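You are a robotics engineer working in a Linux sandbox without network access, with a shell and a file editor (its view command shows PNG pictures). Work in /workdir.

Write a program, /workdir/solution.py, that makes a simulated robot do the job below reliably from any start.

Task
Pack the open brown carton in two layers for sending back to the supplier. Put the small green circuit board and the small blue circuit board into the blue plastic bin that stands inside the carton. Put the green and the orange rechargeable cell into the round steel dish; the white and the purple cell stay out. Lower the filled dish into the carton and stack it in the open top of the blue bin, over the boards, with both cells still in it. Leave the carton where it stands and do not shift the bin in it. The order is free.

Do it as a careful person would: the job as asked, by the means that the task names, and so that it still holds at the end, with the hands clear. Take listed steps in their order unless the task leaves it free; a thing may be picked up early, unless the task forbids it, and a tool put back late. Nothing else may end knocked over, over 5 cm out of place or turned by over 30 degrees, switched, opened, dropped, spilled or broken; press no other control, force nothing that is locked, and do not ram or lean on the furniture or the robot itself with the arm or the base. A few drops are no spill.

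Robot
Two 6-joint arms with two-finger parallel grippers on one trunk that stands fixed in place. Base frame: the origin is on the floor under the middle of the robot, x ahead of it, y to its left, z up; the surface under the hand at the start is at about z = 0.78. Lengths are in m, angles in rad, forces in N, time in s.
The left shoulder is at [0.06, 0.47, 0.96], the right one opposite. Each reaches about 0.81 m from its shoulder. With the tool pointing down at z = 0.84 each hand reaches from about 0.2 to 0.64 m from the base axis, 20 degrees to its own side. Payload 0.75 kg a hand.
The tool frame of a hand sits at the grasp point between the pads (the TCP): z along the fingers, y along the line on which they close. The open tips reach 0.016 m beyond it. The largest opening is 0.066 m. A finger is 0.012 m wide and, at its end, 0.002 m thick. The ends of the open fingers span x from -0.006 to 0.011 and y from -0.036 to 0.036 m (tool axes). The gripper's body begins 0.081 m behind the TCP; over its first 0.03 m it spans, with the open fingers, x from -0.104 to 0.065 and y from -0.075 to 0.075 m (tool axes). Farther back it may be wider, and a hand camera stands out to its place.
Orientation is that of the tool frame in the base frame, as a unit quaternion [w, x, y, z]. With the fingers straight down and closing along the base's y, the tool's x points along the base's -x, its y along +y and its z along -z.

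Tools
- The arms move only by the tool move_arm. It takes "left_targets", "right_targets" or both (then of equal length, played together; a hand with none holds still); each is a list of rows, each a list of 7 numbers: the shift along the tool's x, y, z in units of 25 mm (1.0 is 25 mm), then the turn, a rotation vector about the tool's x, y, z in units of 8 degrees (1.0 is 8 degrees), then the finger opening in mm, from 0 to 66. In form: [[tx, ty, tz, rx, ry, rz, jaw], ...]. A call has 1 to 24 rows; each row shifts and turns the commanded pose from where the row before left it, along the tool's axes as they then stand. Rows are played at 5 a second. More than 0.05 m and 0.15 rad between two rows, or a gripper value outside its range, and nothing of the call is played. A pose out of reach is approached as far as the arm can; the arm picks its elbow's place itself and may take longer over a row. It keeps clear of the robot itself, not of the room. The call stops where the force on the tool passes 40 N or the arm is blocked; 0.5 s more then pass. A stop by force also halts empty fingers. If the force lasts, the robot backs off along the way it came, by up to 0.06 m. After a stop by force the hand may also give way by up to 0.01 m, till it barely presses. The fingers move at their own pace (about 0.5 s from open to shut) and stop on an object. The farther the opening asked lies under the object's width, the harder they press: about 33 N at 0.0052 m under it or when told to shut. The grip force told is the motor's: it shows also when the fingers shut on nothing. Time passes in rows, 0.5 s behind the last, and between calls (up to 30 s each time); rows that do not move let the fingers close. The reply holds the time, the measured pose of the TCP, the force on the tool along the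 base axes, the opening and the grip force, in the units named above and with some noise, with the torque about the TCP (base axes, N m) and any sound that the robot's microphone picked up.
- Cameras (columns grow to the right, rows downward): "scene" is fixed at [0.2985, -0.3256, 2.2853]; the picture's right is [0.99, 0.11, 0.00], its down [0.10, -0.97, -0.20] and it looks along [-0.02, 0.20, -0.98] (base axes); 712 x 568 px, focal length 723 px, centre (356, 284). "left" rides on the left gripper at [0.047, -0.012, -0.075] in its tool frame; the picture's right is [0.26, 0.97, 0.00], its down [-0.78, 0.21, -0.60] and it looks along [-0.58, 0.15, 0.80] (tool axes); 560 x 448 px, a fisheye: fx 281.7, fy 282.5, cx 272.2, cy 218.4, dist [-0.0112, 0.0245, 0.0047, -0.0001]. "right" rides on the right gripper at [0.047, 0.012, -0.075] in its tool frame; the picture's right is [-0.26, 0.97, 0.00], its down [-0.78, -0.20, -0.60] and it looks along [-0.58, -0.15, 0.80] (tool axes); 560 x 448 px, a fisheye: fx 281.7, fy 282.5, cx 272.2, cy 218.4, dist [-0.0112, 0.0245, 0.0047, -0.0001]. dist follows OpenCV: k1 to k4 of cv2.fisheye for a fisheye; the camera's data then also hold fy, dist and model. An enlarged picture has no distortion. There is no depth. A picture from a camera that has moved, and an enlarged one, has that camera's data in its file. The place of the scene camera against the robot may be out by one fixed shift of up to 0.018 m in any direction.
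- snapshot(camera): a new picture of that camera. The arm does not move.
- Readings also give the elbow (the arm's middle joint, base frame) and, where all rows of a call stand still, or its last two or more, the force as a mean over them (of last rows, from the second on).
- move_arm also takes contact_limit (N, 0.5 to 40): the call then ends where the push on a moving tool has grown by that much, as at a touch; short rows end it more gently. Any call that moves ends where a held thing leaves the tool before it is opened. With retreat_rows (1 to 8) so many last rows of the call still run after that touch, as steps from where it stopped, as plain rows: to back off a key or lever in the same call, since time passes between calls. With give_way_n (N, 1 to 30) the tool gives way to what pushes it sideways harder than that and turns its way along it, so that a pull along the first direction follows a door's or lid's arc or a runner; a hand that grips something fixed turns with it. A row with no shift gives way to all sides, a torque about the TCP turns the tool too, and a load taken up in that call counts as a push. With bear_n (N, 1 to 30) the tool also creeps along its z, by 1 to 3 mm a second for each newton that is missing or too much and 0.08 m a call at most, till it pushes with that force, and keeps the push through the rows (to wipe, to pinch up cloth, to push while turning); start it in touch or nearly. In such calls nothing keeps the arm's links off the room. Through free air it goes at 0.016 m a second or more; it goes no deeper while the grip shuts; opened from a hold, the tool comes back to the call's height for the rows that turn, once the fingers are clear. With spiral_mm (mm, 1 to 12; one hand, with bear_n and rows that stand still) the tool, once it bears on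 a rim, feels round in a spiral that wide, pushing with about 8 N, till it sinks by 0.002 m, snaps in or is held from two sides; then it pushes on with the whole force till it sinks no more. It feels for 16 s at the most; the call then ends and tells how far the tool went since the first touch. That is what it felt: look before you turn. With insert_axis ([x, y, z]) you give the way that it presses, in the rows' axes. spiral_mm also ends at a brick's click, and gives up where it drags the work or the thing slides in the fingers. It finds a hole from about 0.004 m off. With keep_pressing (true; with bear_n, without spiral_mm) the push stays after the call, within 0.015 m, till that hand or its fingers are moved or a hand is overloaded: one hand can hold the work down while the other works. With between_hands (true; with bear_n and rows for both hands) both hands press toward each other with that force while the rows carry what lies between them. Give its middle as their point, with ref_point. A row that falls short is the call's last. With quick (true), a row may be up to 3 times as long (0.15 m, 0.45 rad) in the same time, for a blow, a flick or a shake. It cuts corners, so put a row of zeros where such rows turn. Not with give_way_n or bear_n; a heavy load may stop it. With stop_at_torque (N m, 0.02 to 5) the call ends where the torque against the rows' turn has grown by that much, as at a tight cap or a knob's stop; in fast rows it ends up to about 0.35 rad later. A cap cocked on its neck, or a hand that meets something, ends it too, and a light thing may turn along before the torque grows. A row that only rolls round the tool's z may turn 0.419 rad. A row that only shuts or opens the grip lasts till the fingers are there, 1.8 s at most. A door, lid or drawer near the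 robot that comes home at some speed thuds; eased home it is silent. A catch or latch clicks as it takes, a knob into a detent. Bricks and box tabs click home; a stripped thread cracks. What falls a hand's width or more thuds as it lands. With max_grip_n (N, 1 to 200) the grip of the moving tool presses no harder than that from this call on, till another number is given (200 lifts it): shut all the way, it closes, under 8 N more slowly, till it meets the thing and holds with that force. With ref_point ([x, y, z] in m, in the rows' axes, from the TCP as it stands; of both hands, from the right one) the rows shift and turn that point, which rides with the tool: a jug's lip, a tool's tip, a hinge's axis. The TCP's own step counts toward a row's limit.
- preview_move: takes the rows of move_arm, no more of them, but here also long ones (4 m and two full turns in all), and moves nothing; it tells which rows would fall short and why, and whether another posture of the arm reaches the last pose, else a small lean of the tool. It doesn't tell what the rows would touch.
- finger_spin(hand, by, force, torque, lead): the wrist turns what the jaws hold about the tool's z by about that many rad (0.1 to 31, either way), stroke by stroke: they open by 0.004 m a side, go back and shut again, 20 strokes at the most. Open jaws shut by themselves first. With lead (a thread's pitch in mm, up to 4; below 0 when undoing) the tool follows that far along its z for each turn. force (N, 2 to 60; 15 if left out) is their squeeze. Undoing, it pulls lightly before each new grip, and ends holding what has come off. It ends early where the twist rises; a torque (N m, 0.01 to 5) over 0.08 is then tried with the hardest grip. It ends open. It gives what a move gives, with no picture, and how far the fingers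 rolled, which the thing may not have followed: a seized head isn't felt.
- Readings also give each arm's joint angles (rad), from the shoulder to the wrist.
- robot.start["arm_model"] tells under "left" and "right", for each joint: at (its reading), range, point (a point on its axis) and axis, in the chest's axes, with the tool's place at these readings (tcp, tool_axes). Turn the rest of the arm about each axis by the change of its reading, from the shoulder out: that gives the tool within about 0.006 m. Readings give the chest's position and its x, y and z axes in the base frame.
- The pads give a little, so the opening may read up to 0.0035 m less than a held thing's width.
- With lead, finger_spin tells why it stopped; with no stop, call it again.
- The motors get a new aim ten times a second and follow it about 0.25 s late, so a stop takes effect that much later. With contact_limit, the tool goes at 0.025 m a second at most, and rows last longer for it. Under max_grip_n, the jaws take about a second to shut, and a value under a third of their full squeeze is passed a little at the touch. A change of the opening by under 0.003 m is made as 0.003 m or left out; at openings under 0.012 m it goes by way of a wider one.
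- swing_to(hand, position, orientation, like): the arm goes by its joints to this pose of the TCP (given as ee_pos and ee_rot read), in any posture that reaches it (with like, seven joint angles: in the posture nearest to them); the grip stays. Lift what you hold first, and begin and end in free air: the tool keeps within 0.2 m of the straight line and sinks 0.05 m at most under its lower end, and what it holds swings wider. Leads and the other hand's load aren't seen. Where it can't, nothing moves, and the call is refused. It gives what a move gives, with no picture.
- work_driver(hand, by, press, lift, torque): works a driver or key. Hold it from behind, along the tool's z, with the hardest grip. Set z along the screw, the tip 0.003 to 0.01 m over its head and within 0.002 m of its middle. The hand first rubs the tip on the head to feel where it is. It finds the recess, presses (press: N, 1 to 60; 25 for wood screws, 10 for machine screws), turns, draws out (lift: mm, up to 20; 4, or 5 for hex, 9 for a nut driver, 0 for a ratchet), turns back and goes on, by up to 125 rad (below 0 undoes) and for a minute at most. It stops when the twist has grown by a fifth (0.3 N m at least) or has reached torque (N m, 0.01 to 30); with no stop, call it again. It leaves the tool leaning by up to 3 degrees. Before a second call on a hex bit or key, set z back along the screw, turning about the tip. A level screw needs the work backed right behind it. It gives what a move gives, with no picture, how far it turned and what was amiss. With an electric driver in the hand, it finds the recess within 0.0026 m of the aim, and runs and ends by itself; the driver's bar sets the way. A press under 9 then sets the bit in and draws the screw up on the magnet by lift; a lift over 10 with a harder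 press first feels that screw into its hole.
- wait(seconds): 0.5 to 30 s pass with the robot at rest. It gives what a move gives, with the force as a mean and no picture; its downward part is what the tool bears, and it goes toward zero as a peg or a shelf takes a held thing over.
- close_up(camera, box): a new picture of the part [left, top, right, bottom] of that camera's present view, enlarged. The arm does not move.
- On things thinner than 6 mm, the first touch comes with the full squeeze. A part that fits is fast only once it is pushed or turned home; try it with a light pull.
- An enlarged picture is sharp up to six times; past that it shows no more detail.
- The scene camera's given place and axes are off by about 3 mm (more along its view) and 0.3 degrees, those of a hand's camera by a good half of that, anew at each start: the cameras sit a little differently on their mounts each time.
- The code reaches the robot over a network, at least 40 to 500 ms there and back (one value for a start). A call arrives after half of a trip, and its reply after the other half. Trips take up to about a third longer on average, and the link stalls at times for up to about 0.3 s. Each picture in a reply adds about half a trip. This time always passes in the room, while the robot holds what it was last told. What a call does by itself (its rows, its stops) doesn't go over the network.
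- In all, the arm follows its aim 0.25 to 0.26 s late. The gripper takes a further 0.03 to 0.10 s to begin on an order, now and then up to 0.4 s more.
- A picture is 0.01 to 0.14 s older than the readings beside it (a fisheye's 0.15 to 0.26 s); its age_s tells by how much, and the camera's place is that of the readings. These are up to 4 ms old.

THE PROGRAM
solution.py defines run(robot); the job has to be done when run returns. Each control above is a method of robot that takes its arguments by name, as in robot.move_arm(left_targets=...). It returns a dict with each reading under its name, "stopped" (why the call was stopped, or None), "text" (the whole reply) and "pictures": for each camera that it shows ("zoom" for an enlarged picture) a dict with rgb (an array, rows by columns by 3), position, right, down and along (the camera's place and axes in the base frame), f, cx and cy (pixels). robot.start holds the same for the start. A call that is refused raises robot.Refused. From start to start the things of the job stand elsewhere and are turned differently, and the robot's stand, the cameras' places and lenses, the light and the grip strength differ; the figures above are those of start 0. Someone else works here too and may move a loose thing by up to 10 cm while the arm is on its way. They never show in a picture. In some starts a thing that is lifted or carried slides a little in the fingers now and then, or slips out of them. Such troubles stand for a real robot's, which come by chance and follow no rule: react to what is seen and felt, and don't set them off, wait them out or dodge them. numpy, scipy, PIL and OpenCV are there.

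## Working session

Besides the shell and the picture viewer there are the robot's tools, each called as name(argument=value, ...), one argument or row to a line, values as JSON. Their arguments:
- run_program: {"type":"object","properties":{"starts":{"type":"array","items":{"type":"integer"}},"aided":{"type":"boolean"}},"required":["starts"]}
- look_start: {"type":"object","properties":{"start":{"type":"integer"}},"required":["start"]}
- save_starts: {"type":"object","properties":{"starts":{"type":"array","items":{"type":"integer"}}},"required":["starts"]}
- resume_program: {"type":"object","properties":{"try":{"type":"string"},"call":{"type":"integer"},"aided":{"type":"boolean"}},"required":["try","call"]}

Start 0 reads:
clock: 0.0
left_ee_pos: [0.2845, 0.0598, 1.0956]
left_ee_rot: [-0.003, 0.0, 1.0, 0.005]
left_wrist_force: [-0.1, -0.4, 0.4]
left_torque: [0.1, 0.03, -0.02]
left_opening: 0.0659
left_grasp_force: 0.1
left_joint angles: [1.07, 0.45, 0.0, 0.812, 0.0, 1.892, 1.07]
left_elbow: [0.148, 0.308, 1.204]
right_ee_pos: [0.3267, -0.2612, 1.0972]
right_ee_rot: [-0.004, 0.0, 1.0, -0.001]
right_wrist_force: [0.2, -0.5, -1.2]
right_torque: [-0.01, -0.01, 0.01]
right_opening: 0.0659
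right_grasp_force: 0.1
right_joint angles: [0.661, -0.056, 0.0, 1.513, 0.005, 1.695, 0.661]
right_elbow: [0.094, -0.4438, 1.2632]
chest position: [-0.0, -0.0, 0.96]
chest axes: [[1.0, 0.0, 0.0], [0.0, 1.0, 0.0], [0.0, 0.0, 1.0]]
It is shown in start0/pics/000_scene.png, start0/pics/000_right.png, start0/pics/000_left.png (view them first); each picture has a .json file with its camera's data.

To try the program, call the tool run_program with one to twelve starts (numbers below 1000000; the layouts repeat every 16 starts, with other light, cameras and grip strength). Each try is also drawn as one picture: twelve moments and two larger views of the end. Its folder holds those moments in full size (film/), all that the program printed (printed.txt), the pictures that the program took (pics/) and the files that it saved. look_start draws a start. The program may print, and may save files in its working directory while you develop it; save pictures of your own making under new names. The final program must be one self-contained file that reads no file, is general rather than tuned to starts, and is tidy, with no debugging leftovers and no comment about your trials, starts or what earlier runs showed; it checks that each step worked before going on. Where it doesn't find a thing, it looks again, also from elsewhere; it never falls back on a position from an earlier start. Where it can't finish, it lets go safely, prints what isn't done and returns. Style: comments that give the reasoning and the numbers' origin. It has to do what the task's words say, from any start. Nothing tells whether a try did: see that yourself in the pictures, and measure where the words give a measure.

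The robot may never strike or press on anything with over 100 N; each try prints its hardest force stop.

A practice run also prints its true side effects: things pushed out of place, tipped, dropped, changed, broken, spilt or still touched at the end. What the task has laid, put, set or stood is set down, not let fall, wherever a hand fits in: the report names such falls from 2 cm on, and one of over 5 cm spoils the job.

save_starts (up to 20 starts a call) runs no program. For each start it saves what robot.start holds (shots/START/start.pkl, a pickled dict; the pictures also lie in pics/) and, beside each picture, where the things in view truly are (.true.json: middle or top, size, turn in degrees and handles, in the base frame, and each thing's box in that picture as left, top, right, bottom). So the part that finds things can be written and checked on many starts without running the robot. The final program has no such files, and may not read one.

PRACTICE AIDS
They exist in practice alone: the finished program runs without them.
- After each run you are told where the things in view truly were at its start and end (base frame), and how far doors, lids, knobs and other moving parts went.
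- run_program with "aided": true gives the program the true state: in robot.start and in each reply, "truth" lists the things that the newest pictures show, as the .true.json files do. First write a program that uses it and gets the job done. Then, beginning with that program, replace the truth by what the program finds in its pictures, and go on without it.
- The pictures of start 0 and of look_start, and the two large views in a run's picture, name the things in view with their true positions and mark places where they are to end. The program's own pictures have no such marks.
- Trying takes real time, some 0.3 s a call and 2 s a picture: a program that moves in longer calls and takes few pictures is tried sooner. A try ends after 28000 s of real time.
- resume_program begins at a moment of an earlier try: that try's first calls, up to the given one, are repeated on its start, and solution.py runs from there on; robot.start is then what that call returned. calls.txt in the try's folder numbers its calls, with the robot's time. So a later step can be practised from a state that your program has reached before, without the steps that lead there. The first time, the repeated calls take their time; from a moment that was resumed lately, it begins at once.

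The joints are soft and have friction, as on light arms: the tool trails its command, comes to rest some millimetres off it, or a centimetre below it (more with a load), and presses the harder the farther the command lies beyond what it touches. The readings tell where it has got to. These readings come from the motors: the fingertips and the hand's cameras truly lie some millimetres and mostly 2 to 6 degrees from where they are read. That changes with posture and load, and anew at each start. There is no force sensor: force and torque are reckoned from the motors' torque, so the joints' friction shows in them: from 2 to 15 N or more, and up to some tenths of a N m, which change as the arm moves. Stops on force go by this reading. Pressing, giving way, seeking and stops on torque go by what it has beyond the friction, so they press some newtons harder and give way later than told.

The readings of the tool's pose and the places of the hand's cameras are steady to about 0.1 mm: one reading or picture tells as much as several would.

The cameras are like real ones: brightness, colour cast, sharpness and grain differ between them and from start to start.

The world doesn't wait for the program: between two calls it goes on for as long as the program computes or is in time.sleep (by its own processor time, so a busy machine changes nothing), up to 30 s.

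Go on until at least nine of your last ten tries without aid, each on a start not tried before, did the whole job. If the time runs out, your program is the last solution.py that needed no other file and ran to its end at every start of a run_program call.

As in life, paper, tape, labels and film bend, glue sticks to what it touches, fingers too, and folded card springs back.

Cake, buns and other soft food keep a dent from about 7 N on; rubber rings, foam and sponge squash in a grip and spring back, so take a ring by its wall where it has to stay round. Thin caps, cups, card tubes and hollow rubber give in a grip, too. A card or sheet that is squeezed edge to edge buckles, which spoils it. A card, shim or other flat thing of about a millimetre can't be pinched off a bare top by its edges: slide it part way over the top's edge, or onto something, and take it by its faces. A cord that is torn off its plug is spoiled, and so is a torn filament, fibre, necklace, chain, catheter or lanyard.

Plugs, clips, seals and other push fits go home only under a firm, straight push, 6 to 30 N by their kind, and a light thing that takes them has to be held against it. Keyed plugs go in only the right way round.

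```bash
cd /workdir; ls -laR . | head -50; nproc; free -g; python3 -V; python3 -c "import cv2, scipy, numpy; print(cv2.__version__, scipy.__version__, numpy.__version__)"; for f in start0/pics/*.json; do echo $f; cat $f; echo; done
```

```text
.:
total 16
drwxr-xr-x  4 agent agent 4096 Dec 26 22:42 .
drwxr-xr-x 22 root  root  4096 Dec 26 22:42 ..
drwxr-xr-x  2 agent agent 4096 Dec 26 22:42 pics
drwxr-xr-x  3 agent agent 4096 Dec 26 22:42 start0

./pics:
total 8
drwxr-xr-x 2 agent agent 4096 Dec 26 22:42 .
drwxr-xr-x 4 agent agent 4096 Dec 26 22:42 ..

./start0:
total 12
drwxr-xr-x 3 agent agent 4096 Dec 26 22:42 .
drwxr-xr-x 4 agent agent 4096 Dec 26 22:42 ..
drwxr-xr-x 2 agent agent 4096 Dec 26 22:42 pics

./start0/pics:
total 1384
drwxr-xr-x 2 agent agent   4096 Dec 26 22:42 .
drwxr-xr-x 3 agent agent   4096 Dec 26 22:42 ..
-rw-r--r-- 1 agent agent    274 Jan  1  1970 000_left.json
-rw-r--r-- 1 agent agent 365502 Jan  1  1970 000_left.png
-rw-r--r-- 1 agent agent    278 Jan  1  1970 000_right.json
-rw-r--r-- 1 agent agent 375274 Jan  1  1970 000_right.png
-rw-r--r-- 1 agent agent    195 Jan  1  1970 000_scene.json
-rw-r--r-- 1 agent agent 650056 Jan  1  1970 000_scene.png
2
               total        used        free      shared  buff/cache   available
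Mem:               3           0           3           0           0           3
Swap:              0           0           0
Python 3.13.15
4.12.0 1.16.1 2.3.5
start0/pics/000_left.json
{"position": [0.2375, 0.0466, 1.1711], "right": [-0.2551, 0.9669, 0.0118], "down": [0.7787, 0.1981, 0.5953], "along": [0.5733, 0.161, -0.8034], "f": 281.7, "cx": 272.2, "cy": 218.4, "fy": 282.5, "dist": [-0.0112, 0.0245, 0.0047, -0.0001], "model": "fisheye", "age_s": 0.218}
start0/pics/000_right.json
{"position": [0.2805, -0.2477, 1.1735], "right": [0.2565, 0.9665, -0.0033], "down": [0.7807, -0.2052, 0.5903], "along": [0.5699, -0.1539, -0.8072], "f": 281.7, "cx": 272.2, "cy": 218.4, "fy": 282.5, "dist": [-0.0112, 0.0245, 0.0047, -0.0001], "model": "fisheye", "age_s": 0.194}
start0/pics/000_scene.json
{"position": [0.2985, -0.3256, 2.2853], "right": [0.9943, 0.1062, 0.0], "down": [0.104, -0.9738, -0.2022], "along": [-0.0215, 0.201, -0.9793], "f": 723.0, "cx": 356.0, "cy": 284.0, "age_s": 0.08}
```

View /workdir/start0/pics/000_scene.png

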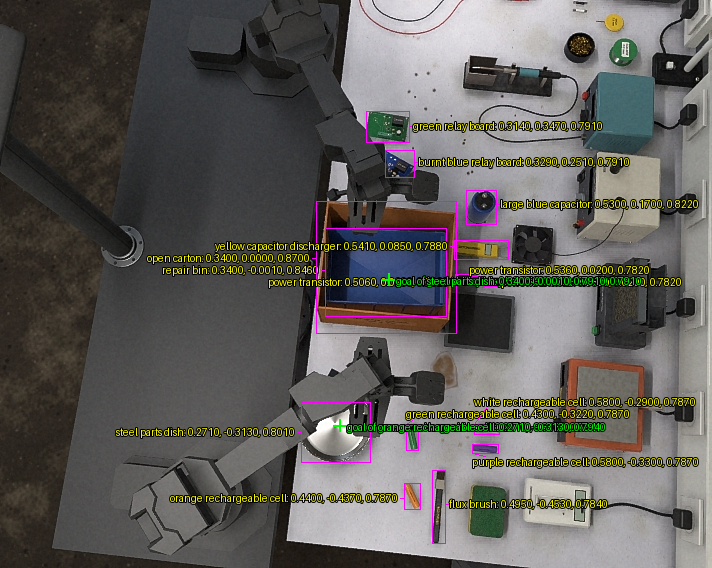

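View /workdir/start0/pics/000_right.png

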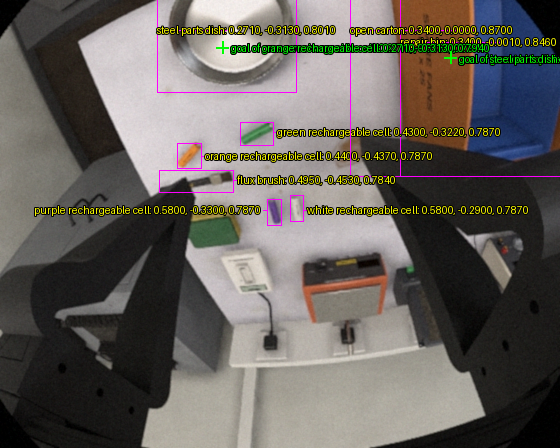

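View /workdir/start0/pics/000_left.png

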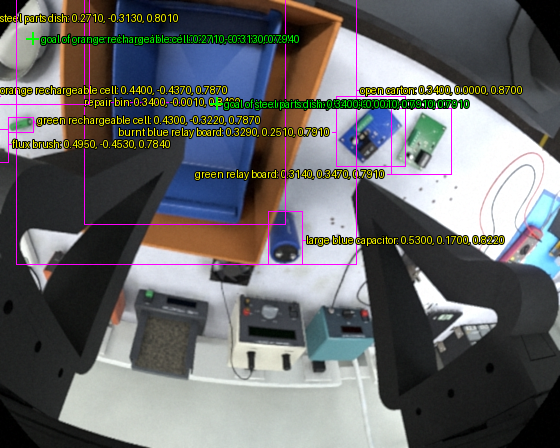

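save_starts(
  starts=[0,1,2,3,4,5,6,7,8,9,10,11,12,13,14,15,16,17,18,19],
)

```text
shots/0: start.pkl, pics/000_scene.true.json, pics/000_right.true.json, pics/000_left.true.json
shots/1: start.pkl, pics/000_scene.true.json, pics/000_right.true.json, pics/000_left.true.json
shots/2: start.pkl, pics/000_scene.true.json, pics/000_right.true.json, pics/000_left.true.json
shots/3: start.pkl, pics/000_scene.true.json, pics/000_right.true.json, pics/000_left.true.json
shots/4: start.pkl, pics/000_scene.true.json, pics/000_right.true.json, pics/000_left.true.json
shots/5: start.pkl, pics/000_scene.true.json, pics/000_right.true.json, pics/000_left.true.json
shots/6: start.pkl, pics/000_scene.true.json, pics/000_right.true.json, pics/000_left.true.json
shots/7: start.pkl, pics/000_scene.true.json, pics/000_right.true.json, pics/000_left.true.json
shots/8: start.pkl, pics/000_scene.true.json, pics/000_right.true.json, pics/000_left.true.json
shots/9: start.pkl, pics/000_scene.true.json, pics/000_right.true.json, pics/000_left.true.json
shots/10: start.pkl, pics/000_scene.true.json, pics/000_right.true.json, pics/000_left.true.json
shots/11: start.pkl, pics/000_scene.true.json, pics/000_right.true.json, pics/000_left.true.json
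shots/12: start.pkl, pics/000_scene.true.json, pics/000_right.true.json, pics/000_left.true.json
shots/13: start.pkl, pics/000_scene.true.json, pics/000_right.true.json, pics/000_left.true.json
shots/14: start.pkl, pics/000_scene.true.json, pics/000_right.true.json, pics/000_left.true.json
shots/15: start.pkl, pics/000_scene.true.json, pics/000_right.true.json, pics/000_left.true.json
shots/16: start.pkl, pics/000_scene.true.json, pics/000_right.true.json, pics/000_left.true.json
shots/17: start.pkl, pics/000_scene.true.json, pics/000_right.true.json, pics/000_left.true.json
shots/18: start.pkl, pics/000_scene.true.json, pics/000_right.true.json, pics/000_left.true.json
shots/19: start.pkl, pics/000_scene.true.json, pics/000_right.true.json, pics/000_left.true.json
```

```bash
cd /workdir; ls -la shots/0 shots/0/pics; cat shots/0/pics/000_scene.true.json; python3 -c "
import pickle
s=pickle.load(open('shots/0/start.pkl','rb'))
for k,v in s.items():
    if k=='pictures':
        for c,p in v.items(): print(c,{a:(b if a!='rgb' else b.shape) for a,b in p.items()})
    else: print(k,repr(v))
"
```

```text
shots/0:
total 2672
drwxr-xr-x  3 agent agent    4096 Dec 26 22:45 .
drwxr-xr-x 22 agent agent    4096 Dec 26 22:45 ..
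drwxr-xr-x  2 agent agent    4096 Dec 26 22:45 pics
-rw-r--r--  1 agent agent 2723380 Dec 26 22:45 start.pkl

shots/0/pics:
total 1392
drwxr-xr-x 2 agent agent   4096 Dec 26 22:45 .
drwxr-xr-x 3 agent agent   4096 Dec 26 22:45 ..
-rw-r--r-- 1 agent agent    274 Jan  1  1970 000_left.json
-rw-r--r-- 1 agent agent 359313 Jan  1  1970 000_left.png
-rw-r--r-- 1 agent agent   2677 Jan  1  1970 000_left.true.json
-rw-r--r-- 1 agent agent    278 Jan  1  1970 000_right.json
-rw-r--r-- 1 agent agent 380044 Jan  1  1970 000_right.png
-rw-r--r-- 1 agent agent   2657 Jan  1  1970 000_right.true.json
-rw-r--r-- 1 agent agent    195 Jan  1  1970 000_scene.json
-rw-r--r-- 1 agent agent 649991 Jan  1  1970 000_scene.png
-rw-r--r-- 1 agent agent   2860 Jan  1  1970 000_scene.true.json
{"time_s": 0.0, "things": [{"name": "green relay board", "centre": [0.314, 0.347, 0.791], "size": [0.09, 0.06, 0.022], "yaw": -4.0, "tilt": 0, "foot_top_z": [0.78, 0.802], "box": [366, 111, 409, 142]}, {"name": "repair bin", "centre": [0.34, -0.001, 0.846], "size": [0.15, 0.235, 0.125], "yaw": -86.0, "tilt": 0, "foot_top_z": [0.784, 0.909], "handles": [[0.226, -0.009, 0.849]], "box": [325, 228, 446, 316]}, {"name": "burnt blue relay board", "centre": [0.329, 0.251, 0.791], "size": [0.09, 0.06, 0.022], "yaw": -24.0, "tilt": 0, "foot_top_z": [0.78, 0.802], "box": [385, 150, 414, 177]}, {"name": "green rechargeable cell", "centre": [0.43, -0.322, 0.787], "size": [0.014, 0.05, 0.014], "yaw": 18.0, "tilt": 0, "foot_top_z": [0.78, 0.794], "box": [406, 424, 418, 450]}, {"name": "screw dish", "top": [0.271, -0.313, 0.794], "size": [0.094, 0.094], "yaw": -88.0}, {"name": "orange rechargeable cell", "centre": [0.44, -0.437, 0.787], "size": [0.014, 0.05, 0.014], "yaw": 31.0, "tilt": 0, "foot_top_z": [0.78, 0.794], "box":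 [404, 483, 420, 509]}, {"name": "steel parts dish", "centre": [0.271, -0.313, 0.801], "size": [0.15, 0.146, 0.042], "yaw": -88.0, "tilt": 0, "foot_top_z": [0.78, 0.822], "box": [301, 402, 370, 462]}, {"name": "open carton", "centre": [0.34, 0.0, 0.87], "size": [0.264, 0.227, 0.18], "yaw": -3.0, "tilt": 0, "foot_top_z": [0.78, 0.96], "box": [316, 201, 456, 333]}, {"name": "large blue capacitor", "centre": [0.53, 0.17, 0.822], "size": [0.05, 0.05, 0.085], "yaw": -90.0, "tilt": 0, "foot_top_z": [0.78, 0.865], "box": [466, 190, 496, 224]}, {"name": "power transistor", "centre": [0.506, 0.02, 0.782], "size": [0.016, 0.028, 0.005], "yaw": -90.0, "tilt": 0, "foot_top_z": [0.78, 0.785], "box": [455, 274, 469, 283]}, {"name": "yellow capacitor discharger", "centre": [0.541, 0.085, 0.788], "size": [0.03, 0.118, 0.016], "yaw": -90.0, "tilt": 0, "foot_top_z": [0.78, 0.796], "box": [454, 240, 508, 259]}, {"name": "white rechargeable cell", "centre": [0.58, -0.29, 0.787], "size": [0.014, 0.05, 0.014], "yaw": -90.0, "tilt": 15, "foot_top_z": [0.778, 0.796], "box": [474, 424, 499, 434]}, {"name": "flux brush", "centre": [0.495, -0.453, 0.784], "size": [0.14, 0.019, 0.009], "yaw": -90.0, "tilt": 0, "foot_top_z": [0.78, 0.789], "handles": [[0.495, -0.465, 0.784]], "box": [432, 470, 445, 543]}, {"name": "power transistor", "centre": [0.536, 0.02, 0.782], "size": [0.016, 0.028, 0.005], "yaw": -90.0, "tilt": 0, "foot_top_z": [0.78, 0.785], "box": [469, 276, 483, 284]}, {"name": "purple rechargeable cell", "centre": [0.58, -0.33, 0.787], "size": [0.014, 0.05, 0.014], "yaw": -90.0, "tilt": 15, "foot_top_z": [0.778, 0.796], "box": [472, 444, 498, 453]}, {"name": "power transistor", "centre": [0.566, 0.02, 0.782], "size": [0.016, 0.028, 0.005], "yaw": -90.0, "tilt": 0, "foot_top_z": [0.78, 0.785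], "box": [483, 277, 497, 286]}]}stopped None
text 'clock: 0.0\nleft_ee_pos: [0.2845, 0.0598, 1.0956]\nleft_ee_rot: [-0.003, 0.0, 1.0, 0.005]\nleft_wrist_force: [-0.1, -0.4, 0.4]\nleft_torque: [0.1, 0.03, -0.02]\nleft_opening: 0.0659\nleft_grasp_force: 0.1\nleft_joint angles: [1.07, 0.45, 0.0, 0.812, 0.0, 1.892, 1.07]\nleft_elbow: [0.148, 0.308, 1.204]\nright_ee_pos: [0.3267, -0.2612, 1.0972]\nright_ee_rot: [-0.004, 0.0, 1.0, -0.001]\nright_wrist_force: [0.2, -0.5, -1.2]\nright_torque: [-0.01, -0.01, 0.01]\nright_opening: 0.0659\nright_grasp_force: 0.1\nright_joint angles: [0.661, -0.056, 0.0, 1.513, 0.005, 1.695, 0.661]\nright_elbow: [0.094, -0.4438, 1.2632]\nchest position: [-0.0, -0.0, 0.96]\nchest axes: [[1.0, 0.0, 0.0], [0.0, 1.0, 0.0], [0.0, 0.0, 1.0]]'
clock 0.0
left_ee_pos [0.2845, 0.0598, 1.0956]
left_ee_rot [-0.003, 0.0, 1.0, 0.005]
left_wrist_force [-0.1, -0.4, 0.4]
left_torque [0.1, 0.03, -0.02]
left_opening 0.0659
left_grasp_force 0.1
left_joint angles [1.07, 0.45, 0.0, 0.812, 0.0, 1.892, 1.07]
left_elbow [0.148, 0.308, 1.204]
right_ee_pos [0.3267, -0.2612, 1.0972]
right_ee_rot [-0.004, 0.0, 1.0, -0.001]
right_wrist_force [0.2, -0.5, -1.2]
right_torque [-0.01, -0.01, 0.01]
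right_opening 0.0659
right_grasp_force 0.1
right_joint angles [0.661, -0.056, 0.0, 1.513, 0.005, 1.695, 0.661]
right_elbow [0.094, -0.4438, 1.2632]
chest position [-0.0, -0.0, 0.96]
chest axes [[1.0, 0.0, 0.0], [0.0, 1.0, 0.0], [0.0, 0.0, 1.0]]
scene {'position': array([ 0.2985, -0.3256,  2.2853]), 'right': array([0.9943, 0.1062, 0.    ]), 'down': array([ 0.104 , -0.9738, -0.2022]), 'along': array([-0.0215,  0.201 , -0.9793]), 'f': 723.0, 'cx': 356.0, 'cy': 284.0, 'age_s': 0.08, 'rgb': (568, 712, 3)}
right {'position': array([ 0.2805, -0.2477,  1.1735]), 'right': array([ 0.2565,  0.9665, -0.0033]), 'down': array([ 0.7807, -0.2052,  0.5903]), 'along': array([ 0.5699, -0.1539, -0.8072]), 'f': 281.7, 'cx': 272.2, 'cy': 218.4, 'fy': 282.5, 'dist': array([-0.0112,  0.0245,  0.0047, -0.0001]), 'model': 'fisheye', 'age_s': 0.194, 'rgb': (448, 560, 3)}
left {'position': array([0.2375, 0.0466, 1.1711]), 'right': array([-0.2551,  0.9669,  0.0118]), 'down': array([0.7787, 0.1981, 0.5953]), 'along': array([ 0.5733,  0.161 , -0.8034]), 'f': 281.7, 'cx': 272.2, 'cy': 218.4, 'fy': 282.5, 'dist': array([-0.0112,  0.0245,  0.0047, -0.0001]), 'model': 'fisheye', 'age_s': 0.218, 'rgb': (448, 560, 3)}
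arm_model {'left': {'at': [1.07024, 0.45029, 0.0, 0.81088, 0.00017, 1.89194, 1.06936], 'range': [[-3.05433, 3.05433], [-1.81514, 1.22173], [0.0, 0.0], [0.03491, 3.10669], [-3.05433, 3.05433], [-1.8326, 2.19911], [-3.05433, 3.05433]], 'point': [[0.06, 0.47, -0.048], [0.06, 0.47, 0.0], [0.06, 0.47, 0.0], [0.1484, 0.3084, 0.2442], [0.2398, 0.1413, 0.3051], [0.2855, 0.0577, 0.3356], [0.2849, 0.0588, 0.2308]], 'axis': [[0.0, 0.0, -1.0], [0.8773, 0.4799, 0.0], [0.0, 0.0, 0.0], [0.8773, 0.4799, 0.0], [-0.4571, 0.8356, -0.3046], [0.8773, 0.4799, -0.0001], [0.0057, -0.0101, 0.9999]], 'slides': [False, False, False, False, False, False, False], 'tcp': [0.2845, 0.0597, 0.1358], 'tool_axes': [[-1.0, 0.0001, 0.0049], [0.0001, 0.9999, 0.0101], [-0.0049, 0.0101, -0.9999]]}, 'right': {'at': [0.66183, -0.05655, 0.0, 1.51303, 0.00454, 1.69402, 0.66113], 'range': [[-3.05433, 3.05433], [-1.81514, 1.22173], [0.0, 0.0], [0.03491, 3.10669], [-3.05433, 3.05433], [-1.8326, 2.19911], [-3.05433, 3.05433]], 'point': [[0.06, -0.47, -0.0481], [0.06, -0.47, 0.0], [0.06, -0.47, 0.0], [0.0935, -0.4439, 0.3029], [0.2502, -0.3218, 0.3257], [0.3286, -0.2607, 0.3371], [0.3276, -0.2609, 0.2324]], 'axis': [[0.0, 0.0, 1.0], [-0.6146, 0.7888, 0.0], [0.0, 0.0, 0.0], [-0.6146, 0.7888, 0.0], [0.7837, 0.6106, 0.1141], [-0.615, 0.7885, 0.0045], [-0.0098, -0.0019, -1.0]], 'slides': [False, False, False, False, False, False, False], 'tcp': [0.3267, -0.2611, 0.1374], 'tool_axes': [[-1.0, -0.0005, 0.009], [-0.0005, 1.0, -0.0019], [-0.009, -0.0019, -1.0]]}}
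```

```bash
cd /workdir; python3 -c "
import json,pickle
for i in range(20):
    s=pickle.load(open(f'shots/{i}/start.pkl','rb'))
    print('==',i, s['left_ee_pos'], s['right_ee_pos'], s['chest position'], s['pictures']['scene']['position'], s['pictures']['scene']['f'], s['arm_model']['left']['point'][1], s['pictures']['left']['f'])
    seen={}
    for c in ['scene','left','right']:
        for t in json.load(open(f'shots/{i}/pics/000_{c}.true.json'))['things']:
            seen.setdefault(t['name'],t)
    for n,t in sorted(seen.items()):
        if 'transistor' in n: continue
        print('   %-30s'%n, t.get('centre',t.get('top')), t['size'], t['yaw'], t.get('tilt'), t.get('handles',''))
"
python3 -c "
from PIL import Image
for k in range(2):
    W=Image.new('RGB',(712*3,568*3))
    for j in range(9):
        W.paste(Image.open(f'/workdir/shots/{k*9+j}/pics/000_scene.png'),((j%3)*712,(j//3)*568))
    W.save(f'/tmp/m{k}.png')
"
```

```text
== 0 [0.2845, 0.0598, 1.0956] [0.3267, -0.2612, 1.0972] [-0.0, -0.0, 0.96] [ 0.2985 -0.3256  2.2853] 723.0 [0.06, 0.47, 0.0] 281.7
   burnt blue relay board         [0.329, 0.251, 0.791] [0.09, 0.06, 0.022] -24.0 0 
   flux brush                     [0.495, -0.453, 0.784] [0.14, 0.019, 0.009] -90.0 0 [[0.495, -0.465, 0.784]]
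   green rechargeable cell        [0.43, -0.322, 0.787] [0.014, 0.05, 0.014] 18.0 0 
   green relay board              [0.314, 0.347, 0.791] [0.09, 0.06, 0.022] -4.0 0 
   large blue capacitor           [0.53, 0.17, 0.822] [0.05, 0.05, 0.085] -90.0 0 
   open carton                    [0.34, 0.0, 0.87] [0.264, 0.227, 0.18] -3.0 0 
   orange rechargeable cell       [0.44, -0.437, 0.787] [0.014, 0.05, 0.014] 31.0 0 
   purple rechargeable cell       [0.58, -0.33, 0.787] [0.014, 0.05, 0.014] -90.0 15 
   repair bin                     [0.34, -0.001, 0.846] [0.15, 0.235, 0.125] -86.0 0 [[0.226, -0.009, 0.849]]
   screw dish                     [0.271, -0.313, 0.794] [0.094, 0.094] -88.0 None 
   steel parts dish               [0.271, -0.313, 0.801] [0.15, 0.146, 0.042] -88.0 0 
   white rechargeable cell        [0.58, -0.29, 0.787] [0.014, 0.05, 0.014] -90.0 15 
   yellow capacitor discharger    [0.541, 0.085, 0.788] [0.03, 0.118, 0.016] -90.0 0 
== 1 [0.288, 0.0354, 1.0949] [0.3059, -0.178, 1.0963] [-0.0001, -0.0, 0.9601] [ 0.5361 -0.1175  2.2408] 780.3 [0.06, 0.47, 0.0] 281.7
   burnt blue relay board         [0.407, 0.324, 0.791] [0.09, 0.06, 0.022] -127.0 0 
   fresh carbon filter cassette   [0.55, -0.07, 0.787] [0.12, 0.14, 0.014] -90.0 0 
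   green rechargeable cell        [0.413, -0.321, 0.787] [0.014, 0.05, 0.014] -180.0 0 
   green relay board              [0.287, 0.187, 0.791] [0.09, 0.06, 0.022] 34.0 0 
   large blue capacitor           [0.53, 0.17, 0.822] [0.05, 0.05, 0.085] -90.0 0 
   open carton                    [0.34, 0.0, 0.87] [0.264, 0.227, 0.18] -3.0 0 
   orange rechargeable cell       [0.385, -0.396, 0.787] [0.014, 0.05, 0.014] 130.0 0 
   purple rechargeable cell       [0.58, -0.33, 0.787] [0.014, 0.05, 0.014] -90.0 15 
   repair bin                     [0.34, -0.001, 0.846] [0.15, 0.235, 0.125] -86.0 0 [[0.226, -0.009, 0.849]]
   screw dish                     [0.276, -0.261, 0.794] [0.094, 0.094] -111.0 None 
   steel parts dish               [0.276, -0.261, 0.801] [0.15, 0.146, 0.042] -111.0 0 
   white rechargeable cell        [0.58, -0.29, 0.787] [0.014, 0.05, 0.014] -90.0 15 
   yellow capacitor discharger    [0.541, 0.085, 0.788] [0.03, 0.118, 0.016] -90.0 0 
== 2 [0.2862, 0.0496, 1.0944] [0.3149, -0.1631, 1.0964] [-0.0, -0.0001, 0.96] [ 0.5468 -0.0875  1.8935] 677.9 [0.06, 0.47, 0.0] 281.7
   burnt blue relay board         [0.437, 0.321, 0.791] [0.09, 0.06, 0.022] 167.0 0 
   fresh carbon filter cassette   [0.55, -0.07, 0.787] [0.12, 0.14, 0.014] -90.0 0 
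   green rechargeable cell        [0.457, -0.245, 0.787] [0.014, 0.05, 0.014] -64.0 0 
   green relay board              [0.255, 0.315, 0.791] [0.09, 0.06, 0.022] -40.0 0 
   large blue capacitor           [0.53, 0.17, 0.822] [0.05, 0.05, 0.085] -90.0 0 
   open carton                    [0.34, 0.0, 0.87] [0.264, 0.227, 0.18] -3.0 0 
   orange rechargeable cell       [0.441, -0.401, 0.787] [0.014, 0.05, 0.014] -179.0 0 
   purple rechargeable cell       [0.58, -0.33, 0.787] [0.014, 0.05, 0.014] -90.0 15 
   repair bin                     [0.34, -0.001, 0.846] [0.15, 0.235, 0.125] -86.0 0 [[0.226, -0.009, 0.849]]
   screw dish                     [0.27, -0.335, 0.794] [0.094, 0.094] 16.0 None 
   steel parts dish               [0.27, -0.335, 0.801] [0.15, 0.146, 0.042] 16.0 0 
   white rechargeable cell        [0.58, -0.29, 0.787] [0.014, 0.05, 0.014] -90.0 15 
   yellow capacitor discharger    [0.541, 0.085, 0.788] [0.03, 0.118, 0.016] -90.0 0 
== 3 [0.2855, 0.0539, 1.0952] [0.2651, -0.119, 1.1229] [0.0, -0.0001, 0.9601] [ 0.2596 -0.1531  2.3014] 724.3 [0.06, 0.47, 0.0] 281.7
   burnt blue relay board         [0.326, 0.234, 0.791] [0.09, 0.06, 0.022] -8.0 0 
   fresh carbon filter cassette   [0.55, -0.07, 0.787] [0.12, 0.14, 0.014] -90.0 0 
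   green rechargeable cell        [0.425, -0.183, 0.787] [0.014, 0.05, 0.014] -83.0 0 
   green relay board              [0.257, 0.336, 0.791] [0.09, 0.06, 0.022] 67.0 0 
   large blue capacitor           [0.53, 0.17, 0.822] [0.05, 0.05, 0.085] -90.0 0 
   open carton                    [0.34, 0.0, 0.87] [0.264, 0.227, 0.18] -3.0 0 
   orange rechargeable cell       [0.433, -0.407, 0.787] [0.014, 0.05, 0.014] 155.0 0 
   repair bin                     [0.34, -0.001, 0.846] [0.15, 0.235, 0.125] -86.0 0 [[0.226, -0.009, 0.849]]
   screw dish                     [0.261, -0.229, 0.794] [0.094, 0.094] 4.0 None 
   steel parts dish               [0.261, -0.229, 0.801] [0.15, 0.146, 0.042] 4.0 0 
   yellow capacitor discharger    [0.541, 0.085, 0.788] [0.03, 0.118, 0.016] -90.0 0 
== 4 [0.2743, 0.0959, 1.0961] [0.2727, -0.0992, 1.0957] [-0.0001, -0.0, 0.96] [ 0.7124 -0.1371  2.1413] 780.3 [0.06, 0.47, 0.0] 281.7
   burnt blue relay board         [0.379, 0.356, 0.791] [0.09, 0.06, 0.022] 165.0 0 
   fresh carbon filter cassette   [0.55, -0.02, 0.787] [0.12, 0.14, 0.014] -90.0 0 
   green rechargeable cell        [0.458, -0.244, 0.787] [0.014, 0.05, 0.014] 167.0 0 
   green relay board              [0.41, 0.256, 0.791] [0.09, 0.06, 0.022] -5.0 0 
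   large blue capacitor           [0.53, 0.22, 0.822] [0.05, 0.05, 0.085] -90.0 0 
   open carton                    [0.34, 0.05, 0.87] [0.264, 0.227, 0.18] -3.0 0 
   orange rechargeable cell       [0.367, -0.307, 0.787] [0.014, 0.05, 0.014] -60.0 0 
   repair bin                     [0.34, 0.049, 0.846] [0.15, 0.235, 0.125] -86.0 0 [[0.226, 0.041, 0.849]]
   screw dish                     [0.283, -0.19, 0.794] [0.094, 0.094] -92.0 None 
   steel parts dish               [0.283, -0.19, 0.801] [0.15, 0.146, 0.042] -92.0 0 
   yellow capacitor discharger    [0.541, 0.135, 0.788] [0.03, 0.118, 0.016] -90.0 0 
== 5 [0.3114, 0.1698, 1.0969] [0.2828, -0.0652, 1.0951] [-0.0001, 0.0, 0.9599] [0.6236 0.1389 2.209 ] 780.3 [0.06, 0.47, 0.0] 281.7
   burnt blue relay board         [0.441, 0.394, 0.791] [0.09, 0.06, 0.022] 42.0 0 
   fresh carbon filter cassette   [0.55, -0.02, 0.787] [0.12, 0.14, 0.014] -90.0 0 
   green rechargeable cell        [0.399, -0.202, 0.787] [0.014, 0.05, 0.014] 10.0 0 
   green relay board              [0.278, 0.4, 0.791] [0.09, 0.06, 0.022] -101.0 0 
   large blue capacitor           [0.53, 0.22, 0.822] [0.05, 0.05, 0.085] -90.0 0 
   open carton                    [0.34, 0.05, 0.87] [0.264, 0.227, 0.18] -3.0 0 
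   orange rechargeable cell       [0.384, -0.131, 0.787] [0.014, 0.05, 0.014] 97.0 0 
   repair bin                     [0.34, 0.049, 0.846] [0.15, 0.235, 0.125] -86.0 0 [[0.226, 0.041, 0.849]]
   screw dish                     [0.264, -0.28, 0.794] [0.094, 0.094] -177.0 None 
   steel parts dish               [0.264, -0.28, 0.801] [0.15, 0.146, 0.042] -177.0 0 
   yellow capacitor discharger    [0.541, 0.135, 0.788] [0.03, 0.118, 0.016] -90.0 0 
== 6 [0.2757, 0.0924, 1.0958] [0.3075, -0.1757, 1.0966] [0.0001, -0.0001, 0.9599] [0.5414 0.3205 2.149 ] 780.3 [0.06, 0.47, 0.0] 281.7
   burnt blue relay board         [0.407, 0.25, 0.791] [0.09, 0.06, 0.022] -7.0 0 
   fresh carbon filter cassette   [0.55, -0.07, 0.787] [0.12, 0.14, 0.014] -90.0 0 
   green rechargeable cell        [0.435, -0.282, 0.787] [0.014, 0.05, 0.014] 140.0 0 
   green relay board              [0.263, 0.269, 0.791] [0.09, 0.06, 0.022] -144.0 0 
   large blue capacitor           [0.53, 0.17, 0.822] [0.05, 0.05, 0.085] -90.0 0 
   open carton                    [0.34, 0.0, 0.87] [0.264, 0.227, 0.18] -3.0 0 
   orange rechargeable cell       [0.397, -0.21, 0.787] [0.014, 0.05, 0.014] 170.0 0 
   purple rechargeable cell       [0.58, -0.33, 0.787] [0.014, 0.05, 0.014] -90.0 15 
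   repair bin                     [0.34, -0.001, 0.846] [0.15, 0.235, 0.125] -86.0 0 [[0.226, -0.009, 0.849]]
   screw dish                     [0.279, -0.241, 0.794] [0.094, 0.094] -175.0 None 
   steel parts dish               [0.279, -0.241, 0.801] [0.15, 0.146, 0.042] -175.0 0 
   white rechargeable cell        [0.58, -0.29, 0.787] [0.014, 0.05, 0.014] -90.0 15 
   yellow capacitor discharger    [0.541, 0.085, 0.788] [0.03, 0.118, 0.016] -90.0 0 
== 7 [0.3128, 0.1667, 1.0961] [0.2705, -0.1036, 1.1293] [0.0001, -0.0001, 0.96] [ 0.4671 -0.2852  1.8202] 524.5 [0.06, 0.47, 0.0] 281.7
   burnt blue relay board         [0.428, 0.307, 0.791] [0.09, 0.06, 0.022] 2.0 0 
   fresh carbon filter cassette   [0.55, -0.02, 0.787] [0.12, 0.14, 0.014] -90.0 0 
   green rechargeable cell        [0.443, -0.242, 0.787] [0.014, 0.05, 0.014] 97.0 0 
   green relay board              [0.291, 0.317, 0.791] [0.09, 0.06, 0.022] -152.0 0 
   large blue capacitor           [0.53, 0.22, 0.822] [0.05, 0.05, 0.085] -90.0 0 
   open carton                    [0.34, 0.05, 0.87] [0.264, 0.227, 0.18] -3.0 0 
   orange rechargeable cell       [0.334, -0.141, 0.787] [0.014, 0.05, 0.014] 57.0 0 
   repair bin                     [0.34, 0.049, 0.846] [0.15, 0.235, 0.125] -86.0 0 [[0.226, 0.041, 0.849]]
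   screw dish                     [0.295, -0.283, 0.794] [0.094, 0.094] 55.0 None 
   steel parts dish               [0.295, -0.283, 0.801] [0.15, 0.146, 0.042] 55.0 0 Traceback (most recent call last):
  File "<string>", line 12, in <module>
    print('   %-30s'%n, t.get('centre',t.get('top')), t['size'], t['yaw'], t.get('tilt'), t.get('handles',''))
                                                      ~^^^^^^^^
KeyError: 'size'
```

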